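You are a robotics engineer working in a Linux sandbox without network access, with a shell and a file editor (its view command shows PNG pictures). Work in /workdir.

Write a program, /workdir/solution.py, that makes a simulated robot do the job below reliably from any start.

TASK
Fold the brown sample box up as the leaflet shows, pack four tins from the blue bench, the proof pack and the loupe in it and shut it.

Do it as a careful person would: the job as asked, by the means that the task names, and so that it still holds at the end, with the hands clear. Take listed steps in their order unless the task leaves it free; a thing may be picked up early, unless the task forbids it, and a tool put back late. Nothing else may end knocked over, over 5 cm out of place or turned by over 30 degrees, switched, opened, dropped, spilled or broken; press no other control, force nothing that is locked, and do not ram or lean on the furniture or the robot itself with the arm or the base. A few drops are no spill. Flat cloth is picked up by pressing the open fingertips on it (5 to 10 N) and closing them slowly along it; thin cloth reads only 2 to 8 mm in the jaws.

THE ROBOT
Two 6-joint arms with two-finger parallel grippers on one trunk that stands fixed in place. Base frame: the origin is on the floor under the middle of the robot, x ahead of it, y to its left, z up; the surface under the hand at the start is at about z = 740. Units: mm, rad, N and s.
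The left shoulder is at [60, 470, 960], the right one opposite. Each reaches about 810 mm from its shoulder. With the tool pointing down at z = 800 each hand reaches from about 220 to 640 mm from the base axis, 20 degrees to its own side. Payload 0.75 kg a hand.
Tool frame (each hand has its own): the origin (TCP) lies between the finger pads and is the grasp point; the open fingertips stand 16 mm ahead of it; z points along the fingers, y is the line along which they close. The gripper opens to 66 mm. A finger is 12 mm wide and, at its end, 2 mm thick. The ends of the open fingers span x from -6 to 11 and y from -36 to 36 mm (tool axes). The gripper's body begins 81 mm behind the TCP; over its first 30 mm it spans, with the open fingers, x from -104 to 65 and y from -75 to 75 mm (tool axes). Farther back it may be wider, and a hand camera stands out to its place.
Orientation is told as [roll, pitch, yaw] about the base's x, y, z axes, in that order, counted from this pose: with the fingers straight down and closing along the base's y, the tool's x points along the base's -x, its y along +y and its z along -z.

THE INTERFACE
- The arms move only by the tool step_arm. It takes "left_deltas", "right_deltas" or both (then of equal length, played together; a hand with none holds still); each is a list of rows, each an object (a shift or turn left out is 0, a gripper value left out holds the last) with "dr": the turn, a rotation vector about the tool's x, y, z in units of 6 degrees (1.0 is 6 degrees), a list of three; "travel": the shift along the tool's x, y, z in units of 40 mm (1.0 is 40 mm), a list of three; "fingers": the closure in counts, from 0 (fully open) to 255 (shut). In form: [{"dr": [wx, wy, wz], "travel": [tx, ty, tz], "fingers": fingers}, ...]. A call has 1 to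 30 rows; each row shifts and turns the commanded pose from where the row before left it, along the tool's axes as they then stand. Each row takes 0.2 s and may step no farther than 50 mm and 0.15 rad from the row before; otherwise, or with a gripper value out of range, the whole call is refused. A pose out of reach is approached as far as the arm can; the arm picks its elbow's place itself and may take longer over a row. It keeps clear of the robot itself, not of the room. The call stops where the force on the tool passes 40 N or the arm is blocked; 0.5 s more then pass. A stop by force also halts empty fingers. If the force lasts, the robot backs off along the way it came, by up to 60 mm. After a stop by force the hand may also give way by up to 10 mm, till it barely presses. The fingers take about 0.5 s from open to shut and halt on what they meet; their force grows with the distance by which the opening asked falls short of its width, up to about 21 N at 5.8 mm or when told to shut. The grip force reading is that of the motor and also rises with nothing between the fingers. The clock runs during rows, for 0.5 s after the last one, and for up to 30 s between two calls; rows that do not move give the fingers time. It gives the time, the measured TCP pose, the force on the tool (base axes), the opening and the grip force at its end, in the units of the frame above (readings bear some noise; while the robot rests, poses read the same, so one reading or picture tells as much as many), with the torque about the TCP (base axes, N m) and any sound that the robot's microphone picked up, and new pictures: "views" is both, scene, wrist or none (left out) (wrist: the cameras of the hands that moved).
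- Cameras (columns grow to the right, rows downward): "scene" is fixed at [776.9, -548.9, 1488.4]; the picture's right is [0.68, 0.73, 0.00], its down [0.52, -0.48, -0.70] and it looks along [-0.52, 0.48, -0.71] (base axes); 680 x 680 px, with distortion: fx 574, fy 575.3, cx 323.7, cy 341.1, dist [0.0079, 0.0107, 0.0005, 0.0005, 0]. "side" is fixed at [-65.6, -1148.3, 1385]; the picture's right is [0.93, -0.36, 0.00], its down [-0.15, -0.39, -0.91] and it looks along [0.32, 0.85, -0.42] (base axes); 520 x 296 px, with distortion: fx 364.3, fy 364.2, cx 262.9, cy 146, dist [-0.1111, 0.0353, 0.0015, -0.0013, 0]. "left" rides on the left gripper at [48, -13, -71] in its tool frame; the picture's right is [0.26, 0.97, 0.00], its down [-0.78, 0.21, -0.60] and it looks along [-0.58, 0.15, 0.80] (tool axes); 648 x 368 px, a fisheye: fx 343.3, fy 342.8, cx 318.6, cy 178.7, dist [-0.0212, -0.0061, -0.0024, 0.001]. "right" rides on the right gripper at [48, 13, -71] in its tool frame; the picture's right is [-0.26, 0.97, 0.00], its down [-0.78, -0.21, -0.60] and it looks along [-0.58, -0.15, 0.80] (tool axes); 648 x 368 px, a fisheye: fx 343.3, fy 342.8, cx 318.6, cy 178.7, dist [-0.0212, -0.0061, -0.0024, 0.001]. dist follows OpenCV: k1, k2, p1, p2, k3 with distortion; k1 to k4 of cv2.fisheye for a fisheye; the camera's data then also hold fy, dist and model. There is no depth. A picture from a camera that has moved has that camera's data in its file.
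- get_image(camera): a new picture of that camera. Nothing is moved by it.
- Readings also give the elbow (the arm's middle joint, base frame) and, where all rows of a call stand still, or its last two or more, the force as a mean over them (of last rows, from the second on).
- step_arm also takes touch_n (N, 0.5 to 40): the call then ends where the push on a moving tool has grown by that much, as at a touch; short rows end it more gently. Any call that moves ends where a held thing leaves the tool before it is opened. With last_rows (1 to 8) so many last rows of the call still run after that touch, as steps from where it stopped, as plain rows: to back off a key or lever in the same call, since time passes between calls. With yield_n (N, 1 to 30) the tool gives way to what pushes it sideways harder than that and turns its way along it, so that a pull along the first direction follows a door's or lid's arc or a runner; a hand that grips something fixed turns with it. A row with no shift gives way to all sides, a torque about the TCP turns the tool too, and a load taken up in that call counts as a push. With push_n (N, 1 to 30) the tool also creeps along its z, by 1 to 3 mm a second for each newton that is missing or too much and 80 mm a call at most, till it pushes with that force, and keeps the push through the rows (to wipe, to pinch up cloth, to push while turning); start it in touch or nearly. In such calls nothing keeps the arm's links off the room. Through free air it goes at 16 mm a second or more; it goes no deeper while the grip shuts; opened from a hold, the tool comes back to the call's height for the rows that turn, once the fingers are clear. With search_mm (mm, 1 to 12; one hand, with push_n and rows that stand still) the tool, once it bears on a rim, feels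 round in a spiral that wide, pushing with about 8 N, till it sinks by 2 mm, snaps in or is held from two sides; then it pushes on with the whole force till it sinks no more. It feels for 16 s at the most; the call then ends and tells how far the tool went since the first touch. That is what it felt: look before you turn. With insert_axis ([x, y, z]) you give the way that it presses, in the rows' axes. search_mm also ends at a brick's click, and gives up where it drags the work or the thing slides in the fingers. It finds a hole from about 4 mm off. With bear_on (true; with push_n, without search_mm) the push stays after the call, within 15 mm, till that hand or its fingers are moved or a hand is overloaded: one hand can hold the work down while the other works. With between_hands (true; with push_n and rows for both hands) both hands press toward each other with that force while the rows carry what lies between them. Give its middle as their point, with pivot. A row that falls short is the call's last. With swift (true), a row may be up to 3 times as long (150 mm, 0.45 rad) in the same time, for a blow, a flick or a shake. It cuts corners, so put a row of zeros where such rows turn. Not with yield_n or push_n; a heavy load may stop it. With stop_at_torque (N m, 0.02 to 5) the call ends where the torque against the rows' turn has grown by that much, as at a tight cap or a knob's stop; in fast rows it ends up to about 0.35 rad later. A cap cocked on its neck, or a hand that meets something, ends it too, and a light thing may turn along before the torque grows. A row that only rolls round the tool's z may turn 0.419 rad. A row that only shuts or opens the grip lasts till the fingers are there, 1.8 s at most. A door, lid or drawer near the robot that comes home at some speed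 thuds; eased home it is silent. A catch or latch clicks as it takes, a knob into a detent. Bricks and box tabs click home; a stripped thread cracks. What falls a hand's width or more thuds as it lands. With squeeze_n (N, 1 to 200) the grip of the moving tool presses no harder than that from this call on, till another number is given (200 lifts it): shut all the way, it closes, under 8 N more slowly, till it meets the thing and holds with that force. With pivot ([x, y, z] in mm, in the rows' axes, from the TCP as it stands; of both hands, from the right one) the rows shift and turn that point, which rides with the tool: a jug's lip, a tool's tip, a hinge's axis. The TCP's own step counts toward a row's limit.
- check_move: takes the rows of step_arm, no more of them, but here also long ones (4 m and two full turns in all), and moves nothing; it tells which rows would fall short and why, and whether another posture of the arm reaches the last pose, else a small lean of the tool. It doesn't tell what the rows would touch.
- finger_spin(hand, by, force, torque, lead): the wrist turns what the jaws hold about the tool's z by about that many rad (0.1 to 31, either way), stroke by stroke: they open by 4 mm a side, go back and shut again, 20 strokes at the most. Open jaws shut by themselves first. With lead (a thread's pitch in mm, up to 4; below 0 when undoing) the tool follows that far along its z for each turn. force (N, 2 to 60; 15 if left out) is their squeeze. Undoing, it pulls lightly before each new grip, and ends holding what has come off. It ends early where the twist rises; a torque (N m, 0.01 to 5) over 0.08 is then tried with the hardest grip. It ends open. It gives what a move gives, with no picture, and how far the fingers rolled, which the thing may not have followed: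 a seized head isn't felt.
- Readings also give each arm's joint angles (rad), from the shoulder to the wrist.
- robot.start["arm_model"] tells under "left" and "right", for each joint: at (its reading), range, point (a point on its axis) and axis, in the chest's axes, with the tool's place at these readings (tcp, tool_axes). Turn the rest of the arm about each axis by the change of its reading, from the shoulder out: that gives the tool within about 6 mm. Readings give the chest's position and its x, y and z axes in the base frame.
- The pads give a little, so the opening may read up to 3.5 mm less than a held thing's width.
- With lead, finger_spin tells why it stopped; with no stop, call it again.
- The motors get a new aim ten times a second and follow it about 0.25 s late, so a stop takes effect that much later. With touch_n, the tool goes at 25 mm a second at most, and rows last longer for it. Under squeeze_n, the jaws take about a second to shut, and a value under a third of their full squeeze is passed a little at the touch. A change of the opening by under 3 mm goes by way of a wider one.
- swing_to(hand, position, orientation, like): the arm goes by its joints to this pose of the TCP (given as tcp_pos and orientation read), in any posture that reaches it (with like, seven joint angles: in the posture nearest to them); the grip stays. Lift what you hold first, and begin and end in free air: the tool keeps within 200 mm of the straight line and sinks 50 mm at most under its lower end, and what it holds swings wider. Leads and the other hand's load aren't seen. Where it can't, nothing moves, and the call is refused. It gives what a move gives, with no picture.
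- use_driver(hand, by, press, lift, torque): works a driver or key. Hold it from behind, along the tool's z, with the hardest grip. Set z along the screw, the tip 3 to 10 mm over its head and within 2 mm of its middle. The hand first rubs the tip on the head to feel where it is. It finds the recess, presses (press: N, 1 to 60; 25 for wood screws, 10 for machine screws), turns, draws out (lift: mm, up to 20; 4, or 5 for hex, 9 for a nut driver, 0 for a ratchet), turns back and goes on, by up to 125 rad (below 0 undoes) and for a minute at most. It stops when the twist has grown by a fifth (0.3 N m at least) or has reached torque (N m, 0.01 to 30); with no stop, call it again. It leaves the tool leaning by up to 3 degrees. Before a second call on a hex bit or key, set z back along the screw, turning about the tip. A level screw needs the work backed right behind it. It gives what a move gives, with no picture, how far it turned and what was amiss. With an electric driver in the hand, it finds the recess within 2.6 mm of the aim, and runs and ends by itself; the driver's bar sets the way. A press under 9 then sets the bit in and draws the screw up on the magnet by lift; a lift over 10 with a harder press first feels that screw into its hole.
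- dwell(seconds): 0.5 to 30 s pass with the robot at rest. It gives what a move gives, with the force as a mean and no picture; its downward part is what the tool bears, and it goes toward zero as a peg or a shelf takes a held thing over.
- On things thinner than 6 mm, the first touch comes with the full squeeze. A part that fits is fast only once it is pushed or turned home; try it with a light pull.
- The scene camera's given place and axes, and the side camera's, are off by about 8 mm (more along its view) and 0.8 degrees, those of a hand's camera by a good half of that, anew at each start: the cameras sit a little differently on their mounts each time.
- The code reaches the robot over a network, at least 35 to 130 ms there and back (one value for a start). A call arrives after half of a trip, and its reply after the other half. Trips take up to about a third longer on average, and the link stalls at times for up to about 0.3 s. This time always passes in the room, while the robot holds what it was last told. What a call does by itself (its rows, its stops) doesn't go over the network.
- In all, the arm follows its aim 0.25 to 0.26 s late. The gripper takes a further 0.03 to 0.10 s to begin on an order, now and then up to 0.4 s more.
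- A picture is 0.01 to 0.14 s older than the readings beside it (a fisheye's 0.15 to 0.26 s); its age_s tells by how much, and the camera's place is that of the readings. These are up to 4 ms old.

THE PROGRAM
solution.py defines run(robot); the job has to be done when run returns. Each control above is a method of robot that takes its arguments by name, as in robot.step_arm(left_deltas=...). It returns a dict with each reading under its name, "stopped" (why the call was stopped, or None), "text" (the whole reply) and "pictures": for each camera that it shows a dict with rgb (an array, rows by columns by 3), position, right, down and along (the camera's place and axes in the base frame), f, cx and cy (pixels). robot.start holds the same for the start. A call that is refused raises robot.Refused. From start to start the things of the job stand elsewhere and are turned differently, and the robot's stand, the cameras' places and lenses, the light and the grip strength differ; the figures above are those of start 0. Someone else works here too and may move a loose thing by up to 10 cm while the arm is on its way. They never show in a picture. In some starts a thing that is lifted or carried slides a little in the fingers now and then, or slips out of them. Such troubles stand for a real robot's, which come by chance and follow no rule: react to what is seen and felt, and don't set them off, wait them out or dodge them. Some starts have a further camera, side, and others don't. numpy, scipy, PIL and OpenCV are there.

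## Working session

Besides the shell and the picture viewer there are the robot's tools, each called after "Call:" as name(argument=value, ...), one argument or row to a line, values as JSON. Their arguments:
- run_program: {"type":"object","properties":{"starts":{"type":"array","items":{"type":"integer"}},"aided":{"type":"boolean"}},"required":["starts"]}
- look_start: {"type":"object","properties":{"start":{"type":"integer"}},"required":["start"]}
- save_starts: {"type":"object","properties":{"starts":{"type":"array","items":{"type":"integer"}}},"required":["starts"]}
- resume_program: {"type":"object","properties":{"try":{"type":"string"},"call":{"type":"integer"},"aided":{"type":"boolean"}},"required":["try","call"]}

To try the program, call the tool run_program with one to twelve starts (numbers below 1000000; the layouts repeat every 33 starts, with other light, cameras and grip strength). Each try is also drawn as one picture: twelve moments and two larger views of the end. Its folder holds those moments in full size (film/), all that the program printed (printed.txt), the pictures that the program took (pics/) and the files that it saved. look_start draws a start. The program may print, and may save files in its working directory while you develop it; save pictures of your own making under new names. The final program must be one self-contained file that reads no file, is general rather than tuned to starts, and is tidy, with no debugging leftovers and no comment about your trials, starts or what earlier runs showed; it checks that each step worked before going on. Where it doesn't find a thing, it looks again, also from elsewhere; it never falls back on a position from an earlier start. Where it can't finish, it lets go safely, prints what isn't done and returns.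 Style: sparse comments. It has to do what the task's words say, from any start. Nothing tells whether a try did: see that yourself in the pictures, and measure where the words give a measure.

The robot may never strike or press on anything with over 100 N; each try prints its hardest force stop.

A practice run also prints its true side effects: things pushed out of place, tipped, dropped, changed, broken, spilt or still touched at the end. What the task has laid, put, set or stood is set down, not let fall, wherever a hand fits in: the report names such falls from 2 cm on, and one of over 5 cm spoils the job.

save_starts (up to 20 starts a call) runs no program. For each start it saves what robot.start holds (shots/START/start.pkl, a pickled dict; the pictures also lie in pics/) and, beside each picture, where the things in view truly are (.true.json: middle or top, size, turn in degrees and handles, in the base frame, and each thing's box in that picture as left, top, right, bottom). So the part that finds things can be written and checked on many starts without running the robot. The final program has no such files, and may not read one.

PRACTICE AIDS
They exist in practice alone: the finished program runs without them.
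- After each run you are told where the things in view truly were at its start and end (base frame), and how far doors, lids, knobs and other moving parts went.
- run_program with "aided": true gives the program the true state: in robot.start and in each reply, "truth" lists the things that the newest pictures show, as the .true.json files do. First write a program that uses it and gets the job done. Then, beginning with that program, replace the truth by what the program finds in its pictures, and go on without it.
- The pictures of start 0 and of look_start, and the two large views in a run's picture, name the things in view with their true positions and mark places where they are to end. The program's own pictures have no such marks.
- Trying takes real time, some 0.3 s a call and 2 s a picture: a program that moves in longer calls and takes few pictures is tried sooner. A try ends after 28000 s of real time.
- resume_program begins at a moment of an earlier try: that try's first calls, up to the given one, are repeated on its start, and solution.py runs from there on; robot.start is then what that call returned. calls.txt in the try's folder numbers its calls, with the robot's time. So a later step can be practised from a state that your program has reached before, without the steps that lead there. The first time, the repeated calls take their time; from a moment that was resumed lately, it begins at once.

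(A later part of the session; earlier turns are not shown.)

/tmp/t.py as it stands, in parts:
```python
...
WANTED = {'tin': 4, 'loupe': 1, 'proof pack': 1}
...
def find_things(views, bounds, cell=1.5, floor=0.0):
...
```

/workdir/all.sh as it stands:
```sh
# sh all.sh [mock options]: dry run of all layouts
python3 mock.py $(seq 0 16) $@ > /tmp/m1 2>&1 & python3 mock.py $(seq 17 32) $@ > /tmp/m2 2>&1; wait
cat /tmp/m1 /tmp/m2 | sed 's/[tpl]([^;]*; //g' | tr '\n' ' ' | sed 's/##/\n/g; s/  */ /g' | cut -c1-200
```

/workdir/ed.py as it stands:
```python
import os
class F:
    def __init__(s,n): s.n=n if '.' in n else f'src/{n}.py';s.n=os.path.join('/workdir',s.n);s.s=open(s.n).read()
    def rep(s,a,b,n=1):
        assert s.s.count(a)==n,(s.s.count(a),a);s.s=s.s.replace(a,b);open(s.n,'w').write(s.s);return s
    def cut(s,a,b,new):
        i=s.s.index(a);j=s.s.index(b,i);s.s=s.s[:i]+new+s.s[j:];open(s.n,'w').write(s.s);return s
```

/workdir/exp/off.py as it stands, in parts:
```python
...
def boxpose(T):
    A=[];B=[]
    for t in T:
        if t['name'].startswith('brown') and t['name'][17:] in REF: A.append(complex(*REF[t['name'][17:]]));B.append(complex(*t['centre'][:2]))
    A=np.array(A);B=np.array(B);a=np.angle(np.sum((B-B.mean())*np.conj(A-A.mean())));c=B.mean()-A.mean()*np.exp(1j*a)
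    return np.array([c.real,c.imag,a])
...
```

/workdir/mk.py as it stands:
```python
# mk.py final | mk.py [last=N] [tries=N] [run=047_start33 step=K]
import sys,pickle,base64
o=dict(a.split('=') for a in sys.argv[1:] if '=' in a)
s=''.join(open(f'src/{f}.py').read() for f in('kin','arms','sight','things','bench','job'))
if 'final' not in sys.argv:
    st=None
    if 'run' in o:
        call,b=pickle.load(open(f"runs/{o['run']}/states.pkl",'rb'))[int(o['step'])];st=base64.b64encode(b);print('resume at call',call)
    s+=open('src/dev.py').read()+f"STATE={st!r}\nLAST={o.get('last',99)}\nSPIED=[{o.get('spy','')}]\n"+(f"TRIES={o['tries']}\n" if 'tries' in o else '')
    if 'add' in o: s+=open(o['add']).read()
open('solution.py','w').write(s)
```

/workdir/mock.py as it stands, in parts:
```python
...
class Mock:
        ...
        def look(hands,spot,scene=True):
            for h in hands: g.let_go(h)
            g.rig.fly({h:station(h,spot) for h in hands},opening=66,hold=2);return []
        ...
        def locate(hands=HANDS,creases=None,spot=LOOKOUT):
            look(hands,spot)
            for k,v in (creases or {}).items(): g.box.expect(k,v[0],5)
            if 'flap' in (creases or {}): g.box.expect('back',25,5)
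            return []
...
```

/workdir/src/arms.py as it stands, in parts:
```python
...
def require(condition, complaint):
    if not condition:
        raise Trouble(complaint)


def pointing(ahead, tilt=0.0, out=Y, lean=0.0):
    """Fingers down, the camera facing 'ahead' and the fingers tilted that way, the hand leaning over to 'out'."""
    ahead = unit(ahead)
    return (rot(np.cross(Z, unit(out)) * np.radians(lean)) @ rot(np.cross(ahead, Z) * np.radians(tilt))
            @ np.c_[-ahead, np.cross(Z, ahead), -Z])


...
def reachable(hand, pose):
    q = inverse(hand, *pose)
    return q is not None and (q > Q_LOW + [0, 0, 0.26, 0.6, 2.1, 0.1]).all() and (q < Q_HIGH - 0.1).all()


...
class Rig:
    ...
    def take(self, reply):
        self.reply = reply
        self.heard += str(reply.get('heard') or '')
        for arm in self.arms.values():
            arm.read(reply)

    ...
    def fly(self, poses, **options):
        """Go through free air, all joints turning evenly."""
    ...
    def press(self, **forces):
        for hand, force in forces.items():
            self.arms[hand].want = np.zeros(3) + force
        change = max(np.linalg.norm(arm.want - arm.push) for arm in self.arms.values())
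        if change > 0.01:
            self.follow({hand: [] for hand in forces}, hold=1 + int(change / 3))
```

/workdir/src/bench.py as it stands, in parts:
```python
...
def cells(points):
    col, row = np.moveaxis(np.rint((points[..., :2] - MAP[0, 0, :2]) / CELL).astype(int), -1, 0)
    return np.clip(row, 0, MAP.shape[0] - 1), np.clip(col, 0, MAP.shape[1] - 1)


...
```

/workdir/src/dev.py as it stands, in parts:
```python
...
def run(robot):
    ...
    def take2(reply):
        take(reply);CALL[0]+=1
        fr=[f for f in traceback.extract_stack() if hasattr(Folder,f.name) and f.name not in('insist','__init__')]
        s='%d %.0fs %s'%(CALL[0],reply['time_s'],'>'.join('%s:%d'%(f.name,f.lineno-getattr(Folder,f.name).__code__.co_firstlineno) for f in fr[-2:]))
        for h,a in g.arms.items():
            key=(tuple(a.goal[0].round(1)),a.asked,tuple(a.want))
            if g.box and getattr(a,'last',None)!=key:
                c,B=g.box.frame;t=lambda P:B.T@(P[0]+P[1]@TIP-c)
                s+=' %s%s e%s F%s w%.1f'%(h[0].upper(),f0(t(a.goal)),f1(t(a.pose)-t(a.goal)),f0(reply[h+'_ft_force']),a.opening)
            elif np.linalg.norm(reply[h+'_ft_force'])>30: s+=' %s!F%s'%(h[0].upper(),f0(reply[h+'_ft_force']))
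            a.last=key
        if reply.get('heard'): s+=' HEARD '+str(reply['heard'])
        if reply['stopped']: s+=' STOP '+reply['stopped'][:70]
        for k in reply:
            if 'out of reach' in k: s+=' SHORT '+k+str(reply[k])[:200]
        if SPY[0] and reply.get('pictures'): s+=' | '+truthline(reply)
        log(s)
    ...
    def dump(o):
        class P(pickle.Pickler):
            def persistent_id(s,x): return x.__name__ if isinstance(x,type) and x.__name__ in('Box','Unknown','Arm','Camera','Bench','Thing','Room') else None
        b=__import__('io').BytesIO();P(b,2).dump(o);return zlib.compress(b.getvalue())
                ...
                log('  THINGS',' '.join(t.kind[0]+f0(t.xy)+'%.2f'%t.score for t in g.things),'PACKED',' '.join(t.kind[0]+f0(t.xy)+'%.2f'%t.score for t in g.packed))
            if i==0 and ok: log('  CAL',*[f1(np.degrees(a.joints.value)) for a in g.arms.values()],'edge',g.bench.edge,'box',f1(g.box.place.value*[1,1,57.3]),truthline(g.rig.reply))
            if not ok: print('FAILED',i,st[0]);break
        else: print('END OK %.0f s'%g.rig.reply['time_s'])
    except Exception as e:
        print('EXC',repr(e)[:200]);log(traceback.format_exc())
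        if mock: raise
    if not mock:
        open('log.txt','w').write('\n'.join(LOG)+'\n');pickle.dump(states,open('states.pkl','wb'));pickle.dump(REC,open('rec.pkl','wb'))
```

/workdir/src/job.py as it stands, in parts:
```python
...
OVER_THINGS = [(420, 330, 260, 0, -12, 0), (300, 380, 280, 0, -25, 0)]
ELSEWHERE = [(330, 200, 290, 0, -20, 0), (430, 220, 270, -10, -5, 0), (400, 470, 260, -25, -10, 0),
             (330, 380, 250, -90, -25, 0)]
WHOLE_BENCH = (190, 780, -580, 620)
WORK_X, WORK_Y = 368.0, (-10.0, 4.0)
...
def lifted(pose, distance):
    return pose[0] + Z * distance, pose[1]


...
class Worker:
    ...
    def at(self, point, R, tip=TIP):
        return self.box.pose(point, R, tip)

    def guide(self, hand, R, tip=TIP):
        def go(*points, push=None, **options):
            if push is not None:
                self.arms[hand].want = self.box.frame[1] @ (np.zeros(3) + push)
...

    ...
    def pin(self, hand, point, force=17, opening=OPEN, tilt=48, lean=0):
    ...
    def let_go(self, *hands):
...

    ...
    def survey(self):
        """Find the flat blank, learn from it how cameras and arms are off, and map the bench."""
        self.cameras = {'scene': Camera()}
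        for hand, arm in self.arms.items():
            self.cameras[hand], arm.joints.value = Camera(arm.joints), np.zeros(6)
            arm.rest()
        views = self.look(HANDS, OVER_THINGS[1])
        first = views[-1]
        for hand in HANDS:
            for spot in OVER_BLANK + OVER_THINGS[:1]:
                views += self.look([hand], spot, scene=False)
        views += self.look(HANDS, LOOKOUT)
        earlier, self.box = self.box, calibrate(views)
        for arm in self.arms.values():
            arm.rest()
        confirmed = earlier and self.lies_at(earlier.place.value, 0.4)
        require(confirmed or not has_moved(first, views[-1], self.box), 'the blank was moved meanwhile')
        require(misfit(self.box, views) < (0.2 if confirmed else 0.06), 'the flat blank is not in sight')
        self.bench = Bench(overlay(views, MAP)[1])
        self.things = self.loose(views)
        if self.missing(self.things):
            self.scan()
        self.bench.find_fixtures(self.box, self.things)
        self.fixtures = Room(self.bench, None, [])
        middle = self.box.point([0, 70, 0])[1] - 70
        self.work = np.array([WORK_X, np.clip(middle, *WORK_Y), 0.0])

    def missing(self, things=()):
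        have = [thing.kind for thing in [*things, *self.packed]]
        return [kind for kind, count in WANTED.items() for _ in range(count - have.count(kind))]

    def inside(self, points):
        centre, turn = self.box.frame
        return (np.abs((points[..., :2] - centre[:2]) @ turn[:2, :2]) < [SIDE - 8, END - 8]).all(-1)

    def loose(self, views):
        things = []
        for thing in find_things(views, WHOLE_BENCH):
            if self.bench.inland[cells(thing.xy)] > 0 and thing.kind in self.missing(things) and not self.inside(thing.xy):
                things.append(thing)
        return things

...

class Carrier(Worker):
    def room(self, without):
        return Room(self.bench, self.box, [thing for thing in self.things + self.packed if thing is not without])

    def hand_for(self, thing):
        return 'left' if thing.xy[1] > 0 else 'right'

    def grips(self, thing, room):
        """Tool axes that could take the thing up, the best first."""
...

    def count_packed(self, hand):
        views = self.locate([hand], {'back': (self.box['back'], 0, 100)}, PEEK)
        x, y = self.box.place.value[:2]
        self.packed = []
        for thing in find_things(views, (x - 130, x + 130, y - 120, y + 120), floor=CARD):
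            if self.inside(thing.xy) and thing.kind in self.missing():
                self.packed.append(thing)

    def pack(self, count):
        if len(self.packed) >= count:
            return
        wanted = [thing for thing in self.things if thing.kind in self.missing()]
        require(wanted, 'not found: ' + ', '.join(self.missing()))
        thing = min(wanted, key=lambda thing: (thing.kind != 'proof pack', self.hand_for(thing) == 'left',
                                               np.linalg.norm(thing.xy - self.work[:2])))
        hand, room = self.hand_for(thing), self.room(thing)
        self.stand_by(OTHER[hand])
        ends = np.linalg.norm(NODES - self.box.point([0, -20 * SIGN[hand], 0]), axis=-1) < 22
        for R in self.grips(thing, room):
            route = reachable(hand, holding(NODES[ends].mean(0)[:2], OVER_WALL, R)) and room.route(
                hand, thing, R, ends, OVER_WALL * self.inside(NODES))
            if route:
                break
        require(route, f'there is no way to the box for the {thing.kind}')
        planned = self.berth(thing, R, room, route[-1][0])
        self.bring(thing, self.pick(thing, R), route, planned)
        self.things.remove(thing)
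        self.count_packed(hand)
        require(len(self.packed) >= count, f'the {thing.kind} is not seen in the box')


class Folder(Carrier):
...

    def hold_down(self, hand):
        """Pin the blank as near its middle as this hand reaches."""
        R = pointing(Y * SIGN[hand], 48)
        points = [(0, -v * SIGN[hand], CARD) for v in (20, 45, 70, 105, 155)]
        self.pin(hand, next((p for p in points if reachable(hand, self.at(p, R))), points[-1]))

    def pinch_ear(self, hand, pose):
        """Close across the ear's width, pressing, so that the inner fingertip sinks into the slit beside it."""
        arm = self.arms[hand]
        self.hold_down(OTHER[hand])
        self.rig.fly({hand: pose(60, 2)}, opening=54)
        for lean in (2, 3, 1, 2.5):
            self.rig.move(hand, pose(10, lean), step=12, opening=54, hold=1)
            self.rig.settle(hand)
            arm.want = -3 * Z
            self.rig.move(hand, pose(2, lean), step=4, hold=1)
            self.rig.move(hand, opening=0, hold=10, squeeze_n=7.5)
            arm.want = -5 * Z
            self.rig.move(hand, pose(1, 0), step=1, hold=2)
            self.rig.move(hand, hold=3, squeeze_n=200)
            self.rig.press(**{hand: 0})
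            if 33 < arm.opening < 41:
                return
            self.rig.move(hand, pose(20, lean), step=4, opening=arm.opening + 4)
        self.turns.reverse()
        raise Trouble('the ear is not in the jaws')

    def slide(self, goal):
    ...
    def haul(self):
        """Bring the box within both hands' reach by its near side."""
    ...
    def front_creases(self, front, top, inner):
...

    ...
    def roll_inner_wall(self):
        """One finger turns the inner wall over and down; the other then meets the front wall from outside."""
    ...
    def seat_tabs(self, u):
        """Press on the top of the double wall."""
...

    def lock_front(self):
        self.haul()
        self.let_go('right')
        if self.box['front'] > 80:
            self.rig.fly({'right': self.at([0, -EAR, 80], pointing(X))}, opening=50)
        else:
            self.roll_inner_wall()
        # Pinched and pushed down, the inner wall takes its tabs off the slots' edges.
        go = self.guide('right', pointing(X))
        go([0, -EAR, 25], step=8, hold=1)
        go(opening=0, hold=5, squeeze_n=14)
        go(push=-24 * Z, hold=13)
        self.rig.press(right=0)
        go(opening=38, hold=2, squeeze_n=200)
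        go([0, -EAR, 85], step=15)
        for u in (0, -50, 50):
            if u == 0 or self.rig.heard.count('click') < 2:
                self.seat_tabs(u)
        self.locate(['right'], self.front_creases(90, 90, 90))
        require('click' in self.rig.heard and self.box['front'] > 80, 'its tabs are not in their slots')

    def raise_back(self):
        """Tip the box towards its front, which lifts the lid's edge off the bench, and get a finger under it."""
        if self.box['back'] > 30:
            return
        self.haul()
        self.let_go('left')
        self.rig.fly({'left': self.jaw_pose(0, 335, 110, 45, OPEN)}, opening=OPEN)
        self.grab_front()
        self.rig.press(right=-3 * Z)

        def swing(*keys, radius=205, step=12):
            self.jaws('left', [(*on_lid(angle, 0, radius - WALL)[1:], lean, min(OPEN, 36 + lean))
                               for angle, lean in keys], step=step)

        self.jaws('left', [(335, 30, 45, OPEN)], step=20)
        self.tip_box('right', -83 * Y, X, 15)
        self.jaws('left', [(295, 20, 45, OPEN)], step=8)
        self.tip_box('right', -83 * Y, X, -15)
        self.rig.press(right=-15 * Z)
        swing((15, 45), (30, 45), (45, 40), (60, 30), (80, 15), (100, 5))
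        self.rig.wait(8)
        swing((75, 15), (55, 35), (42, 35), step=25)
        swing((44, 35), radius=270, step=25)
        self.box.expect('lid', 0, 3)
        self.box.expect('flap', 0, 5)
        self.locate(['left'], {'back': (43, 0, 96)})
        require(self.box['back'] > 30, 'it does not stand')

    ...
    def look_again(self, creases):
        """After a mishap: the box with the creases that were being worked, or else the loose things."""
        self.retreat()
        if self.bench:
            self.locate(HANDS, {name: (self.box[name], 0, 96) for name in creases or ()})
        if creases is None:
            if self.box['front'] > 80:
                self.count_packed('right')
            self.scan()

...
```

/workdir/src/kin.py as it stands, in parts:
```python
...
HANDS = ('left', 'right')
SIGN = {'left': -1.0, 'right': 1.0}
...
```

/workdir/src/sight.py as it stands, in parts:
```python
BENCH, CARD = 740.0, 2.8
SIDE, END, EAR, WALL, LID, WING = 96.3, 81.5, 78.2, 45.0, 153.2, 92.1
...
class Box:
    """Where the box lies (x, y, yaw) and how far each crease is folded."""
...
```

```bash
cd /workdir && cat mock.py; for s in 108:3 110:9 120:9 122:2 108:14; do echo "== $s"; sed -n "/^STEP ${s#*:} /,/TROUBLE/p" runs/061_start${s%:*}/log.txt | tail -${N:-14} | cut -c1-200; done
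```

```text
# kinematic dry run of the dev build: python3 mock.py start...   (perception replaced by truth)
import sys,pickle,numpy as np,util,traceback,time
from scipy.spatial.transform import Rotation as Rot
from scipy.spatial.distance import cdist
S={'__name__':'sol'};exec(compile(open('solution.py').read(),'solution.py','exec'),S);globals().update({k:v for k,v in S.items() if k[0]!='_'})
src=open('exp/off.py').read();exec(src[src.index('REF='):src.index('def draw')])
class Mock:
    class Refused(Exception):pass
    def __init__(s,n):
        s.n=n;s.start=util.load(n);s.r=dict(s.start);s.aim={h:Arm(h,s.start).aim for h in HANDS};s.stat={};s.trail=[]
    def attach(s,g,G):
        s.g=g;T=util.truth(s.n);s.room=None
        def look(hands,spot,scene=True):
            for h in hands: g.let_go(h)
            g.rig.fly({h:station(h,spot) for h in hands},opening=66,hold=2);return []
        g.look=look;G['require']=lambda c,t:require(c or t=='the wall does not stand',t)
        def survey():
            look(HANDS,OVER_THINGS[1])
            for h in HANDS:
                for sp in OVER_BLANK+OVER_THINGS[:1]: look([h],sp)
            look(HANDS,LOOKOUT)
            g.box=Box(boxpose(T));g.things=[Thing(t['name'],t['centre'][:2],np.radians(t['yaw'])) for t in T if t['name'] in WANTED]
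            d=pickle.load(open('shots/benches.pkl','rb'))[s.n];g.bench=Bench.__new__(Bench);vars(g.bench).update(d);g.fixtures=Room(g.bench,None,[])
            g.work=np.array([WORK_X,np.clip(g.box.point([0,70,0])[1]-70,*WORK_Y),0.])+OFF
        g.survey=survey
        def locate(hands=HANDS,creases=None,spot=LOOKOUT):
            look(hands,spot)
            for k,v in (creases or {}).items(): g.box.expect(k,v[0],5)
            if 'flap' in (creases or {}): g.box.expect('back',25,5)
            return []
        g.locate=locate
        g.view=lambda h:None;G['find_things']=lambda V,b,**k:list(s.packed) if k else [t for t in g.things]
        s.packed=[];bring=g.bring
        def bring2(t,R,route,end):
            bring(t,R,route,end);xy=(end[0]+end[1]@GRIP)[:2]
            if g.inside(xy): s.packed.append(Thing(t.kind,xy,np.arctan2(end[1][1,1],end[1][0,1])+np.pi/2))
            s.trail.append('%s%s>%s n%d h%d t%.0f'%(t.kind[0],f0(t.xy),f0(xy-g.work[:2]*g.inside(xy)),len(route),max(r[1] for r in route),np.degrees(np.arccos(-R[2,2]))))
        g.bring=bring2;eh=g.ear_hold
        def eh2(*a):
            r=eh(*a);s.trail.append(str(r[1].args[:3])+f0(r[2][-1]*[1,1,57.3]));return r
        g.ear_hold=eh2
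    def note(s,k,v):
        step=[l for l in LOG if l.startswith('STEP')][-1].split()[1];d=s.stat.setdefault(k,{});d[step]=min(d.get(step,1e9),v)
        if v<dict(reach=12,q5=12,lim=6,stand=15,hands=22)[k]: log('  LOW',k,'%.0f'%v,getattr(s,'who','') if k=='hands' else '')
    def step_arm(s,**k):
        r=dict(s.r);r['stopped']=None;n=max(len(k.get(h+'_deltas',[])) for h in HANDS);r['time_s']+=n*.2+.6
        for i in range(n):
            P={}
            for h in HANDS:
                if h+'_deltas' in k:
                    row=k[h+'_deltas'][i];p,R=s.aim[h];t=np.array(row['travel'])*40;d=np.array(row['dr'])*np.radians(6)
                    assert np.linalg.norm(t)<=50 and np.linalg.norm(d)<=.15
                    s.aim[h]=(p+R@t,R@rot(d))
                    if 'fingers' in row:
                        w=66*(1-row['fingers']/255);f=sys._getframe()
                        while f and w<1:
                            if f.f_code.co_name=='pinch_ear': w=38
                            if f.f_code.co_name=='roll_inner_wall': w=8;r['heard']='click'
                            if f.f_code.co_name=='clamp': w=f.f_locals['thinnest']+1
                            f=f.f_back
                        r[h+'_opening']=w
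                    q=inverse(h,*s.aim[h],near=np.delete(r[h+'_joint angles'],2))
                    s.note('reach',605.9-np.linalg.norm(s.aim[h][0]-s.aim[h][1][:,2]*PALM-shoulder(h)));s.note('q5',np.degrees(q[4]));s.note('lim',np.degrees(np.minimum(q-Q_LOW,Q_HIGH-q).min()))
                    q=q+SAG*gravity(h,q);p,R=chain(h,q)[:2]
                    r[h+'_tcp_pos']=p;r[h+'_orientation']=Rot.from_matrix(R@DOWN).as_euler('xyz');r[h+'_joint angles']=np.insert(q,2,0)
                pts=np.r_[hand_points(r[h+'_opening']),[(x,y,z) for x in(-30,30) for y in(-30,30) for z in(-140,-170,-200,-230)]]
                P[h]=W=s.aim[h][0]+pts@s.aim[h][1].T
                s.note('stand',np.maximum(W[:,0]-180,np.maximum(W[:,2]-833,773-W[:,2])).min())
            D=cdist(*P.values());i,j=np.unravel_index(D.argmin(),D.shape);s.who=f0(pts[i])+f0(pts[j])+f0(P['left'][i]-P['right'][j]);s.note('hands',D.min())
        s.r=r;return r
    def swing_to(s,**k): return s.r
    def dwell(s,seconds): s.r=dict(s.r);s.r['time_s']+=seconds;return s.r
OFF=np.array([float(x) for x in ([a[4:] for a in sys.argv if a.startswith('off=')]+['0,0,0'])[0].split(',')])
for n in [int(a) for a in sys.argv[1:] if a.isdigit()]:
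    LOG.clear();m=Mock(n);t=time.time();print('##',n,end=' ');S['run'](m)
    print('  ','; '.join(m.trail),'%.0fs'%(time.time()-t))
    print('  ',' | '.join(k+' '+' '.join('%s:%.0f'%kv for kv in m.stat[k].items() if kv[1]<lim) for k,lim in dict(reach=20,q5=20,lim=10,stand=20,hands=30).items()))
    open('/tmp/mock.log','w').write('\n'.join(LOG))
== 108:3
163 342s raise_side:31
164 342s raise_side:31
165 343s raise_side:31
166 345s raise_side:32 R(104,-26,15) e(1.0,3.8,7.4) F(22,16,-5) w66.0
167 348s raise_side:33 R(75,-26,42) e(-4.7,4.9,5.0) F(20,13,-6) w66.0
168 350s raise_side:34 R(58,-31,44) e(-11.5,9.8,6.6) F(13,11,-4) w65.8
169 352s raise_side:35 R(36,-31,31) e(-15.3,7.3,-0.4) F(9,10,-5) w65.8
170 353s raise_side:36 R(36,-31,31) e(-25.1,10.4,-2.3) F(4,5,-1) w65.8
171 366s raise_side:37
172 368s raise_side:38 R(76,-31,88) e(0.7,1.0,3.1) F(-1,0,-7) w65.8
173 371s locate:2>look:2 R(-3,-294,219) e(0.6,-1.3,1.8) F(9,5,1) w65.8
  LOC (364.3,4.3,-0.4) fs=54 nbe=-12 nfe=-12 ns=87 mis 0.003 [233, 332]
  TRU box 361 5 741 y-1 t0 fs=53 nbe=-13 ns=87
  TROUBLE it does not stand
== 110:9
290 609s lock_front:17>seat_tabs:4 R(50,-77,56) e(0.3,-3.4,-3.8) F(2,2,4) w0.0
291 610s lock_front:17>seat_tabs:5
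292 611s lock_front:17>seat_tabs:5
293 612s lock_front:17>seat_tabs:5
294 613s lock_front:17>seat_tabs:6 R(50,-77,49) e(1.0,-0.7,1.3) F(2,3,4) w0.0
295 614s lock_front:17>seat_tabs:8 R(50,-77,49) e(1.1,-0.8,0.8) F(-4,-3,12) w0.0
296 615s lock_front:17>seat_tabs:8 R(50,-77,49) e(1.2,-0.9,0.8) F(-6,-6,19) w0.0
297 617s lock_front:17>seat_tabs:8 R(50,-77,49) e(1.3,-1.0,0.6) F(-3,-3,28) w0.0
298 619s lock_front:17>seat_tabs:10 R(50,-77,49) e(1.2,-0.8,0.7) F(3,3,9) w0.0
299 620s lock_front:17>seat_tabs:11 R(50,-77,94) e(1.4,-1.3,0.5) F(-0,0,-7) w0.0
300 622s locate:2>look:2 R(-4,-281,219) e(1.2,-1.5,-3.3) F(10,5,0) w66.0
  LOC (361.8,-10.0,0.0) fbe=87 ffe=90 front=88 fs=88 inner=90 nbe=87 nfe=90 ns=90 top=90 mis 0.007 [263, 286]
  TRU box 363 -11 741 y0 t0 fbe=88 fs=88 inner=106 nbe=83 ns=89 top=70
  TROUBLE its tabs are not in their slots
== 120:9
277 591s lock_front:17>seat_tabs:4 R(50,-77,56) e(-0.0,-3.9,-4.0) F(1,2,4) w0.0
278 592s lock_front:17>seat_tabs:5
279 592s lock_front:17>seat_tabs:5
280 593s lock_front:17>seat_tabs:5
281 594s lock_front:17>seat_tabs:6 R(50,-77,49) e(0.2,0.8,1.5) F(1,2,5) w0.0
282 596s lock_front:17>seat_tabs:8 R(50,-77,49) e(0.3,0.9,1.2) F(-3,-2,13) w0.0
283 597s lock_front:17>seat_tabs:8 R(50,-77,49) e(0.4,0.9,1.0) F(-1,-2,21) w0.0
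284 598s lock_front:17>seat_tabs:8 R(50,-77,49) e(0.3,1.0,0.8) F(-6,-7,26) w0.0
285 600s lock_front:17>seat_tabs:10 R(50,-77,49) e(0.2,0.9,1.4) F(3,4,8) w0.0
286 601s lock_front:17>seat_tabs:11 R(50,-77,94) e(0.2,0.7,1.1) F(1,1,-6) w0.0
287 604s locate:2>look:2 R(-3,-282,219) e(-0.7,-0.3,-2.1) F(10,5,-0) w65.8
  LOC (368.0,-11.4,-1.8) fbe=87 ffe=90 front=92 fs=90 inner=90 nbe=87 nfe=90 ns=90 top=89 mis 0.012 [138, 200]
  TRU box 369 -6 741 y-1 t0 fbe=88 fs=89 inner=106 nbe=86 ns=91 top=70
  TROUBLE its tabs are not in their slots
== 122:2
99 219s bend_side:7>let_go:2 L(-114,50,5) e(0.3,-2.6,1.8) F(-4,7,7) w9.6
100 220s bend_side:7>let_go:6 L(-114,50,85) e(-1.0,-1.6,1.1) F(-1,0,-8) w9.6
101 223s bend_side:8>tip_box:4 R(118,-92,6) e(0.6,1.6,0.6) F(-15,-10,3) w38.4
102 224s raise_side:15>slide:12 R(119,-92,2) e(-0.2,2.2,0.1) F(-15,-10,2) w38.4
103 226s hold_down:4>pin:5 L(-0,16,84) e(-1.5,3.4,-4.9) F(-8,7,4) w65.8
104 228s hold_down:4>pin:7 L(0,16,15) e(-0.5,2.8,-4.4) F(-8,7,5) w65.8
105 229s hold_down:4>pin:8
106 229s hold_down:4>pin:8
107 230s hold_down:4>pin:8
108 232s hold_down:4>pin:9 L(0,16,7) e(-1.5,0.0,1.9) F(-6,6,7) w65.8
109 233s hold_down:4>pin:10 L(0,16,7) e(3.3,-0.7,0.5) F(-3,2,23) w65.8
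110 234s raise_side:15>slide:15 R(119,-92,2) e(1.9,0.1,-1.3) F(-11,-8,3) w48.5
111 236s raise_side:15>slide:16 R(119,-92,61) e(2.4,-1.0,-49.4) F(2,2,2) w48.2 STOP stopped in row 4 (right hand): the force on the tool passed its limit 
  TROUBLE stopped in row 4 (right hand): the force on the tool passed its limit at 40 N (the readings are from after the stop); the commanded pose is now the measured one
== 108:14
STEP 14 pack thing 1 of 6 call 357
358 826s pack:8>stand_by:2
359 829s pack:17>pick:2 R(-59,-301,176) e(2.6,0.9,1.7) F(8,6,0) w66.0
360 831s pack:17>pick:3 R(-59,-301,71) e(2.6,0.8,0.9) F(2,1,4) w66.0
361 833s pack:17>pick:14 R(-59,-301,32) e(2.1,0.6,0.9) F(2,2,4) w66.0
362 834s pack:17>pick:15
363 835s pack:17>pick:16 R(-59,-301,6) e(-0.4,-0.4,-0.3) F(2,1,4) w66.0
364 837s pick:18>clamp:1 R(-59,-301,6) e(0.4,0.2,-0.9) F(-0,-0,3) w0.0
  TROUBLE the proof pack is not in the jaws
```

```bash
cd /workdir && for s in 108 109 110 113 114 116 117 120 122; do echo "== $s"; sed -n "/^STEP 9 /,/^STEP 10/p" runs/061_start$s/log.txt | grep -E "roll_inner_wall:(18|19)|lock_front:(10|11) |HEARD|TROUB" | sed 's/lock_front:6>roll_inner_wall/roll/' | cut -c1-150; done; sed -n "/^STEP 3 /,/TROUBLE/p" runs/061_start108/log.txt | tail -26 | head -13 | cut -c1-160
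```

```text
== 108
277 630s roll_inner_wall:18>jaws:7 L(1,63,7) e(6.7,-1.1,-0.1) F(2,-2,14) w37.8 R(-0,-77,9) e(-1.6,4.1,-0.6) F(10,18,-6) w13.3
278 632s roll:19 R(-0,-77,9) e(-1.0,1.8,-1.2) F(3,8,-7) w8.2
282 638s lock_front:10 R(-0,-78,25) e(0.0,0.5,-0.7) F(10,14,-0) w8.6
283 641s lock_front:11 R(-0,-78,25) e(-0.1,-0.3,-1.2) F(-1,-1,16) w8.6
291 654s lock_front:17>seat_tabs:8 R(-0,-77,49) e(-0.8,-1.4,-1.8) F(-6,-8,11) w0.0 HEARD click, click
== 109
246 566s roll_inner_wall:18>jaws:7 L(-0,62,7) e(6.0,0.3,0.6) F(-5,3,18) w38.0 R(-0,-77,9) e(-7.0,3.2,-4.4) F(10,17,-8) w13.8
247 567s roll:19 R(-0,-77,9) e(-6.4,1.4,-4.9) F(10,17,-8) w8.1
251 573s lock_front:10 R(-0,-78,25) e(-7.7,-0.4,-5.0) F(3,6,-2) w8.5
252 576s lock_front:11 R(-0,-78,25) e(-7.8,-0.8,-5.8) F(4,8,14) w8.5
261 590s lock_front:17>seat_tabs:8 R(0,-77,49) e(-0.2,0.3,0.0) F(-4,-6,10) w0.0 HEARD click, click
== 110
257 564s roll_inner_wall:18>jaws:7 L(1,64,7) e(4.6,-0.9,-0.2) F(-4,1,16) w37.8 R(-0,-77,9) e(-4.7,1.9,-4.9) F(8,13,-5) w10.7
258 565s roll:19 R(-0,-77,9) e(-4.7,1.0,-4.9) F(3,7,-0) w8.2
262 571s lock_front:10 R(-0,-78,25) e(-3.9,-0.1,-4.5) F(10,15,-2) w8.4
263 574s lock_front:11 R(-0,-78,25) e(-3.8,-0.5,-4.7) F(5,8,16) w8.4
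  TROUBLE its tabs are not in their slots
311 644s lock_front:10 R(-0,-78,25) e(-1.1,0.2,-2.3) F(2,1,4) w9.2
312 647s lock_front:11 R(-0,-78,25) e(-2.8,-1.8,-11.0) F(1,2,20) w8.8 HEARD click, click
== 113
254 575s roll_inner_wall:18>jaws:7 L(-3,63,7) e(5.9,-0.7,0.1) F(0,-2,13) w37.8 R(-0,-77,9) e(-6.5,5.0,-4.0) F(8,14,-1) w14.0
255 576s roll:19 R(-0,-77,9) e(-5.6,2.2,-4.6) F(7,12,-2) w8.0
259 582s lock_front:10 R(-0,-78,25) e(-4.5,0.0,-2.7) F(1,3,-1) w8.6
260 585s lock_front:11 R(-0,-78,25) e(-4.8,-0.5,-4.6) F(-3,1,14) w8.6
261 588s lock_front:12 R(-0,-78,25) e(-5.0,-0.5,-4.1) F(1,3,-1) w8.6 HEARD click, click
== 114
242 545s roll_inner_wall:18>jaws:7 L(-1,61,7) e(2.7,-1.4,0.1) F(-2,3,16) w37.8 R(-0,-77,9) e(-2.4,3.2,-2.9) F(11,14,-8) w12.4
243 546s roll:19 R(-0,-77,9) e(-2.2,1.5,-3.3) F(5,8,-8) w8.1
247 552s lock_front:10 R(-0,-78,25) e(-1.9,0.6,-0.9) F(3,4,-1) w8.7
248 555s lock_front:11 R(-0,-78,25) e(-1.7,0.1,-1.3) F(2,3,15) w8.7 HEARD click, click
== 116
276 599s roll_inner_wall:18>jaws:7 L(-1,64,7) e(6.2,-2.8,1.2) F(-3,3,16) w38.0 R(-0,-77,9) e(-2.4,2.5,-2.2) F(6,8,-8) w8.7
277 601s roll:19 R(-0,-77,9) e(-2.5,2.4,-2.0) F(2,6,-7) w8.4
281 606s lock_front:10 R(-0,-78,25) e(-2.5,0.5,-0.5) F(7,10,0) w8.7
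282 610s lock_front:11 R(-0,-78,25) e(-2.9,-0.1,-2.1) F(-1,1,16) w8.7
289 621s lock_front:17>seat_tabs:8 R(-0,-77,49) e(0.0,-0.1,-1.0) F(4,6,14) w0.0 HEARD click, click
== 117
302 639s roll_inner_wall:18>jaws:7 L(-1,62,7) e(5.3,-1.2,-0.2) F(2,-0,11) w38.0 R(-0,-77,9) e(-1.3,3.1,-2.4) F(9,14,-2) w13.2
303 640s roll:19 R(-0,-77,9) e(-1.2,0.9,-2.6) F(2,4,-0) w8.2
307 645s lock_front:10 R(-0,-78,25) e(-0.7,0.1,0.5) F(1,4,-0) w8.6
308 648s lock_front:11 R(-0,-78,25) e(-0.8,-0.3,-1.5) F(1,1,15) w8.9 HEARD click, click
== 120
246 544s roll_inner_wall:18>jaws:7 L(0,63,7) e(4.0,-1.2,-0.2) F(3,-2,15) w37.7 R(-0,-77,9) e(-3.5,2.2,-3.5) F(10,15,-6) w13.3
247 550s roll:19 R(-0,-77,9) e(-3.3,-0.5,-3.2) F(5,9,-6) w8.6
251 555s lock_front:10 R(-0,-78,25) e(-4.2,-1.8,-5.4) F(8,14,-2) w8.6
252 558s lock_front:11 R(-0,-78,25) e(-4.7,-1.9,-6.4) F(1,5,14) w8.6
  TROUBLE its tabs are not in their slots
298 626s lock_front:10 R(-0,-78,25) e(-0.4,-0.2,-3.4) F(-3,-5,3) w8.6
299 630s lock_front:11 R(-0,-78,25) e(-0.9,-0.2,-7.6) F(6,7,22) w8.8 HEARD click, click
== 122
269 604s roll_inner_wall:18>jaws:7 L(-0,62,7) e(5.0,-2.6,0.9) F(0,-1,14) w37.9 R(-0,-77,9) e(-2.7,2.7,-2.7) F(10,15,-8) w10.1
270 605s roll:19 R(-0,-77,9) e(-2.6,1.9,-2.8) F(8,14,-1) w8.4
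274 610s lock_front:10 R(-0,-78,25) e(-1.5,0.8,-1.3) F(8,12,-1) w8.6
275 614s lock_front:11 R(-0,-78,25) e(-1.6,0.4,-2.0) F(2,4,13) w8.9
284 627s lock_front:17>seat_tabs:8 R(-0,-77,49) e(0.0,0.0,-0.4) F(-3,-5,10) w0.0 HEARD click, click
153 325s locate:2>look:2 L(-8,285,219) e(-0.9,-0.3,-1.7) F(10,-6,0) w65.8 R(-5,-294,219) e(0.0,-1.2,1.0) F(-1,-0,-7) w65.8
  LOC (364.5,4.7,-0.2) fs=21 nbe=-12 nfe=-12 ns=87 mis 0.002 [243, 300, 310]
  TRU box 362 5 741 y0 t0 nbe=-13
154 328s raise_side:26>pin:5 L(0,51,84) e(-1.4,0.7,-1.8) F(2,-1,4) w65.8
155 330s raise_side:26>pin:7 L(0,51,15) e(-2.7,0.8,-2.4) F(-5,6,5) w65.8
156 331s raise_side:26>pin:8
157 332s raise_side:26>pin:8
158 333s raise_side:26>pin:8
159 334s raise_side:26>pin:9 L(0,51,7) e(-0.1,-0.4,0.1) F(-6,6,7) w65.8
160 336s raise_side:26>pin:10 L(0,51,7) e(3.2,-0.6,-0.7) F(-3,2,27) w65.8
161 339s raise_side:28 R(113,-26,75) e(-3.8,-2.1,-4.9) F(-15,-12,2) w65.8
162 341s raise_side:30 R(113,-26,15) e(-4.1,-1.5,-4.1) F(-4,-5,3) w65.8
163 342s raise_side:31
```

```bash
cd /workdir && sed -n '160,166p' runs/061_start108/calls.txt | cut -c1-300; ls runs/061_start108
```

```text
160 335.9 s step_arm
161 338.9 s step_arm
162 340.7 s step_arm
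163 341.5 s step_arm
164 342.4 s step_arm
165 343.2 s step_arm
166 344.6 s step_arm
calls.txt
film
film.png
log.txt
pics
printed.txt
rec.pkl
solution.py
states.pkl
```

```bash
cd /workdir && python3 - <<'E'
from ed import F
j=F('job')
j.cut("    def hold_down(self","    def pinch_ear",'''    def hold_down(self, hand):
        """Pin the blank as near its middle as this hand reaches."""
        for v, tilt in ((20, 48), (45, 48), (70, 48), (70, 28), (105, 48), (105, 15), (155, 48), (155, 28), (155, 5)):
            point = 0, -v * SIGN[hand], CARD
            pose = self.at(point, pointing(Y * SIGN[hand], tilt))
            if reachable(hand, pose) and reachable(hand, lifted(pose, 77)):
                break
        self.pin(hand, point, tilt=tilt)

''')
j.cut("    def lock_front(self","    def raise_back",'''    def drag_tabs(self, force):
        """Pinched and pushed down, the inner wall takes its tabs off the slots' edges."""
        go = self.guide('right', pointing(X))
        go([0, -EAR, 36], [0, -EAR, 26], step=8, hold=1)
        go(opening=0, hold=5, squeeze_n=14)
        go(push=-force * Z, hold=13)
        self.rig.press(right=0)
        go(opening=38, hold=2, squeeze_n=200)
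        go([0, -EAR, 85], step=15)

    def lock_front(self):
        self.haul()
        self.let_go('right')
        if self.box['front'] <= 80:
            self.roll_inner_wall()
            self.drag_tabs(24)
            self.seat_tabs(0)
        for force, u in ((24, 0), (27, -50), (27, 50)):
            if self.rig.heard.count('click') < 2:
                self.rig.fly({'right': self.at([0, -EAR, 80], pointing(X))}, opening=50)
                self.drag_tabs(force)
                self.seat_tabs(u)
        self.locate(['right'], self.front_creases(90, 90, 90))
        require('click' in self.rig.heard and self.box['front'] > 80, 'its tabs are not in their slots')

''')
j.cut("    def missing(self","    def inside",'''    def missing(self, things):
        have = [thing.kind for thing in things]
        return [kind for kind, count in WANTED.items() for _ in range(count - have.count(kind))]

''')
j.cut("    def loose(self","class Carrier",'''    def take_stock(self, loose, packed):
        """Of all that seems to lie on the bench and in the box, keep the likeliest, as many as there are."""
        kept = []
        for thing in sorted(loose + packed, key=lambda thing: -thing.score):
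            if thing.kind in self.missing(kept):
                kept.append(thing)
        self.things, self.packed = ([thing for thing in kept if thing in group] for group in (loose, packed))
        return not self.missing([thing for thing in kept if thing.score > 0.6])

    def find_loose(self, views):
        return self.take_stock([thing for thing in find_things(views, WHOLE_BENCH)
                                if self.bench.inland[cells(thing.xy)] > 0 and not self.inside(thing.xy)], self.packed)

    def scan(self):
        views = []
        for spots in (OVER_THINGS + ELSEWHERE[:1], ELSEWHERE[1:]):
            for spot in spots:
                views += self.look(HANDS, spot, scene=spot == spots[1])
            if self.find_loose(views):
                break


''')
j.rep("""        self.things = self.loose(views)
        if self.missing(self.things):
""","""        if not self.find_loose(views):
""")
j.cut("        self.packed = []\n        for thing in find_things(views, (x - 130","    def pack(",'''        found = find_things(views, (x - 130, x + 130, y - 120, y + 120), floor=CARD)
        return [thing for thing in found if self.inside(thing.xy) and thing.score > 0.5]

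''')
j.rep("def count_packed(self, hand):","def look_inside(self, hand):")
j.rep("""        wanted = [thing for thing in self.things if thing.kind in self.missing()]
        require(wanted, 'not found: ' + ', '.join(self.missing()))
        thing = min(wanted, key=lambda thing: (thing.kind != 'proof pack', self.hand_for(thing) == 'left',
                                               np.linalg.norm(thing.xy - self.work[:2])))
""","""        require(self.things, 'not found: ' + ', '.join(self.missing(self.packed)))
        thing = min(self.things, key=lambda thing: (thing.kind != 'proof pack', self.hand_for(thing) == 'left',
                                                    np.linalg.norm(thing.xy - self.work[:2])))
""")
j.rep("        self.count_packed(hand)\n","        self.take_stock(self.things, self.look_inside(hand))\n")
j.rep("""                self.count_packed('right')
""","""                self.turns.reverse()
                self.packed = self.look_inside(self.turns[0])
""")
d=F('dev')
d.rep("""        take(reply);CALL[0]+=1
""","""        take(reply);CALL[0]+=1
        JREC.append((CALL[0],reply['time_s'],bool(reply['stopped']),[(a.q,a.aim,a.lead,a.push,a.trim,a.q_goal,a.seen,reply[h+'_ft_force']) for h,a in g.arms.items()]))
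""")
d.rep("    REC=[]\n","    REC=[];JREC=[]\n")
d.rep("pickle.dump(REC,open('rec.pkl','wb'))","pickle.dump(REC,open('rec.pkl','wb'));pickle.dump(JREC,open('jrec.pkl','wb'))")
m=F('mock.py')
m.rep("g.box=Box(boxpose(T));","g.box=Box(boxpose(T)+JIT*np.random.RandomState(s.n+int(JIT*100)).uniform(-1,1,3)*[1,1,.004]);")
m.rep("OFF=np.array","JIT=float(([a[4:] for a in sys.argv if a.startswith('jit=')]+[0])[0])\nOFF=np.array")
m.rep("r['heard']='click'","r['heard']='click click'")
m.rep("g.work=np.array([WORK_X","s.packed=[];g.work=np.array([WORK_X")
E
python3 mk.py last=4 tries=1 && for j in 12 25; do sh all.sh jit=$j | grep -v "END OK" | cut -c1-200; done; python3 mk.py; python3 mock.py 19 | cut -c1-200
```

```text
 1 Could not raise the near side: no ear of the blank is within reach FAILED 2 raise the near side l(319,249)>(292,344) n7 h12 t0 5s reach | q5 | lim | stand | hands 

## 19 END OK 997 s
   t(286,-179)>(276,-208) n3 h12 t0; p(366,-188)>(324,-264) n6 h12 t0; ('right', 1, 13)(405,4,0); p(324,-264)>(0,-25) n16 h54 t12; t(276,-208)>(-56,-21) n12 h54 t0; t(462,-210)>(56,-21) n12 h54 t0; t(
   reach 16:13 18:18 19:16 | q5 2:10 3:19 11:19 | lim 2:9 3:7 16:7 18:10 | stand 2:17 3:16 8:14 | hands 4:14 9:28 20:9
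```

```bash
cd /workdir && mkdir -p /tmp/mk && python3 mk.py tries=1 && cp solution.py /tmp/mk/sol.py && sed -i "s#open('solution.py').read()#open(__import__('os').environ.get('SOL','solution.py')).read()#" mock.py && python3 mk.py && (export SOL=/tmp/mk/sol.py; nohup sh -c 'for j in 20 21 22 30 31 32 40; do echo jit $j; sh all.sh jit=$j | grep -v "END OK"; done' > /tmp/jit.log 2>&1 &) ; echo ok
```

```text
ok
```

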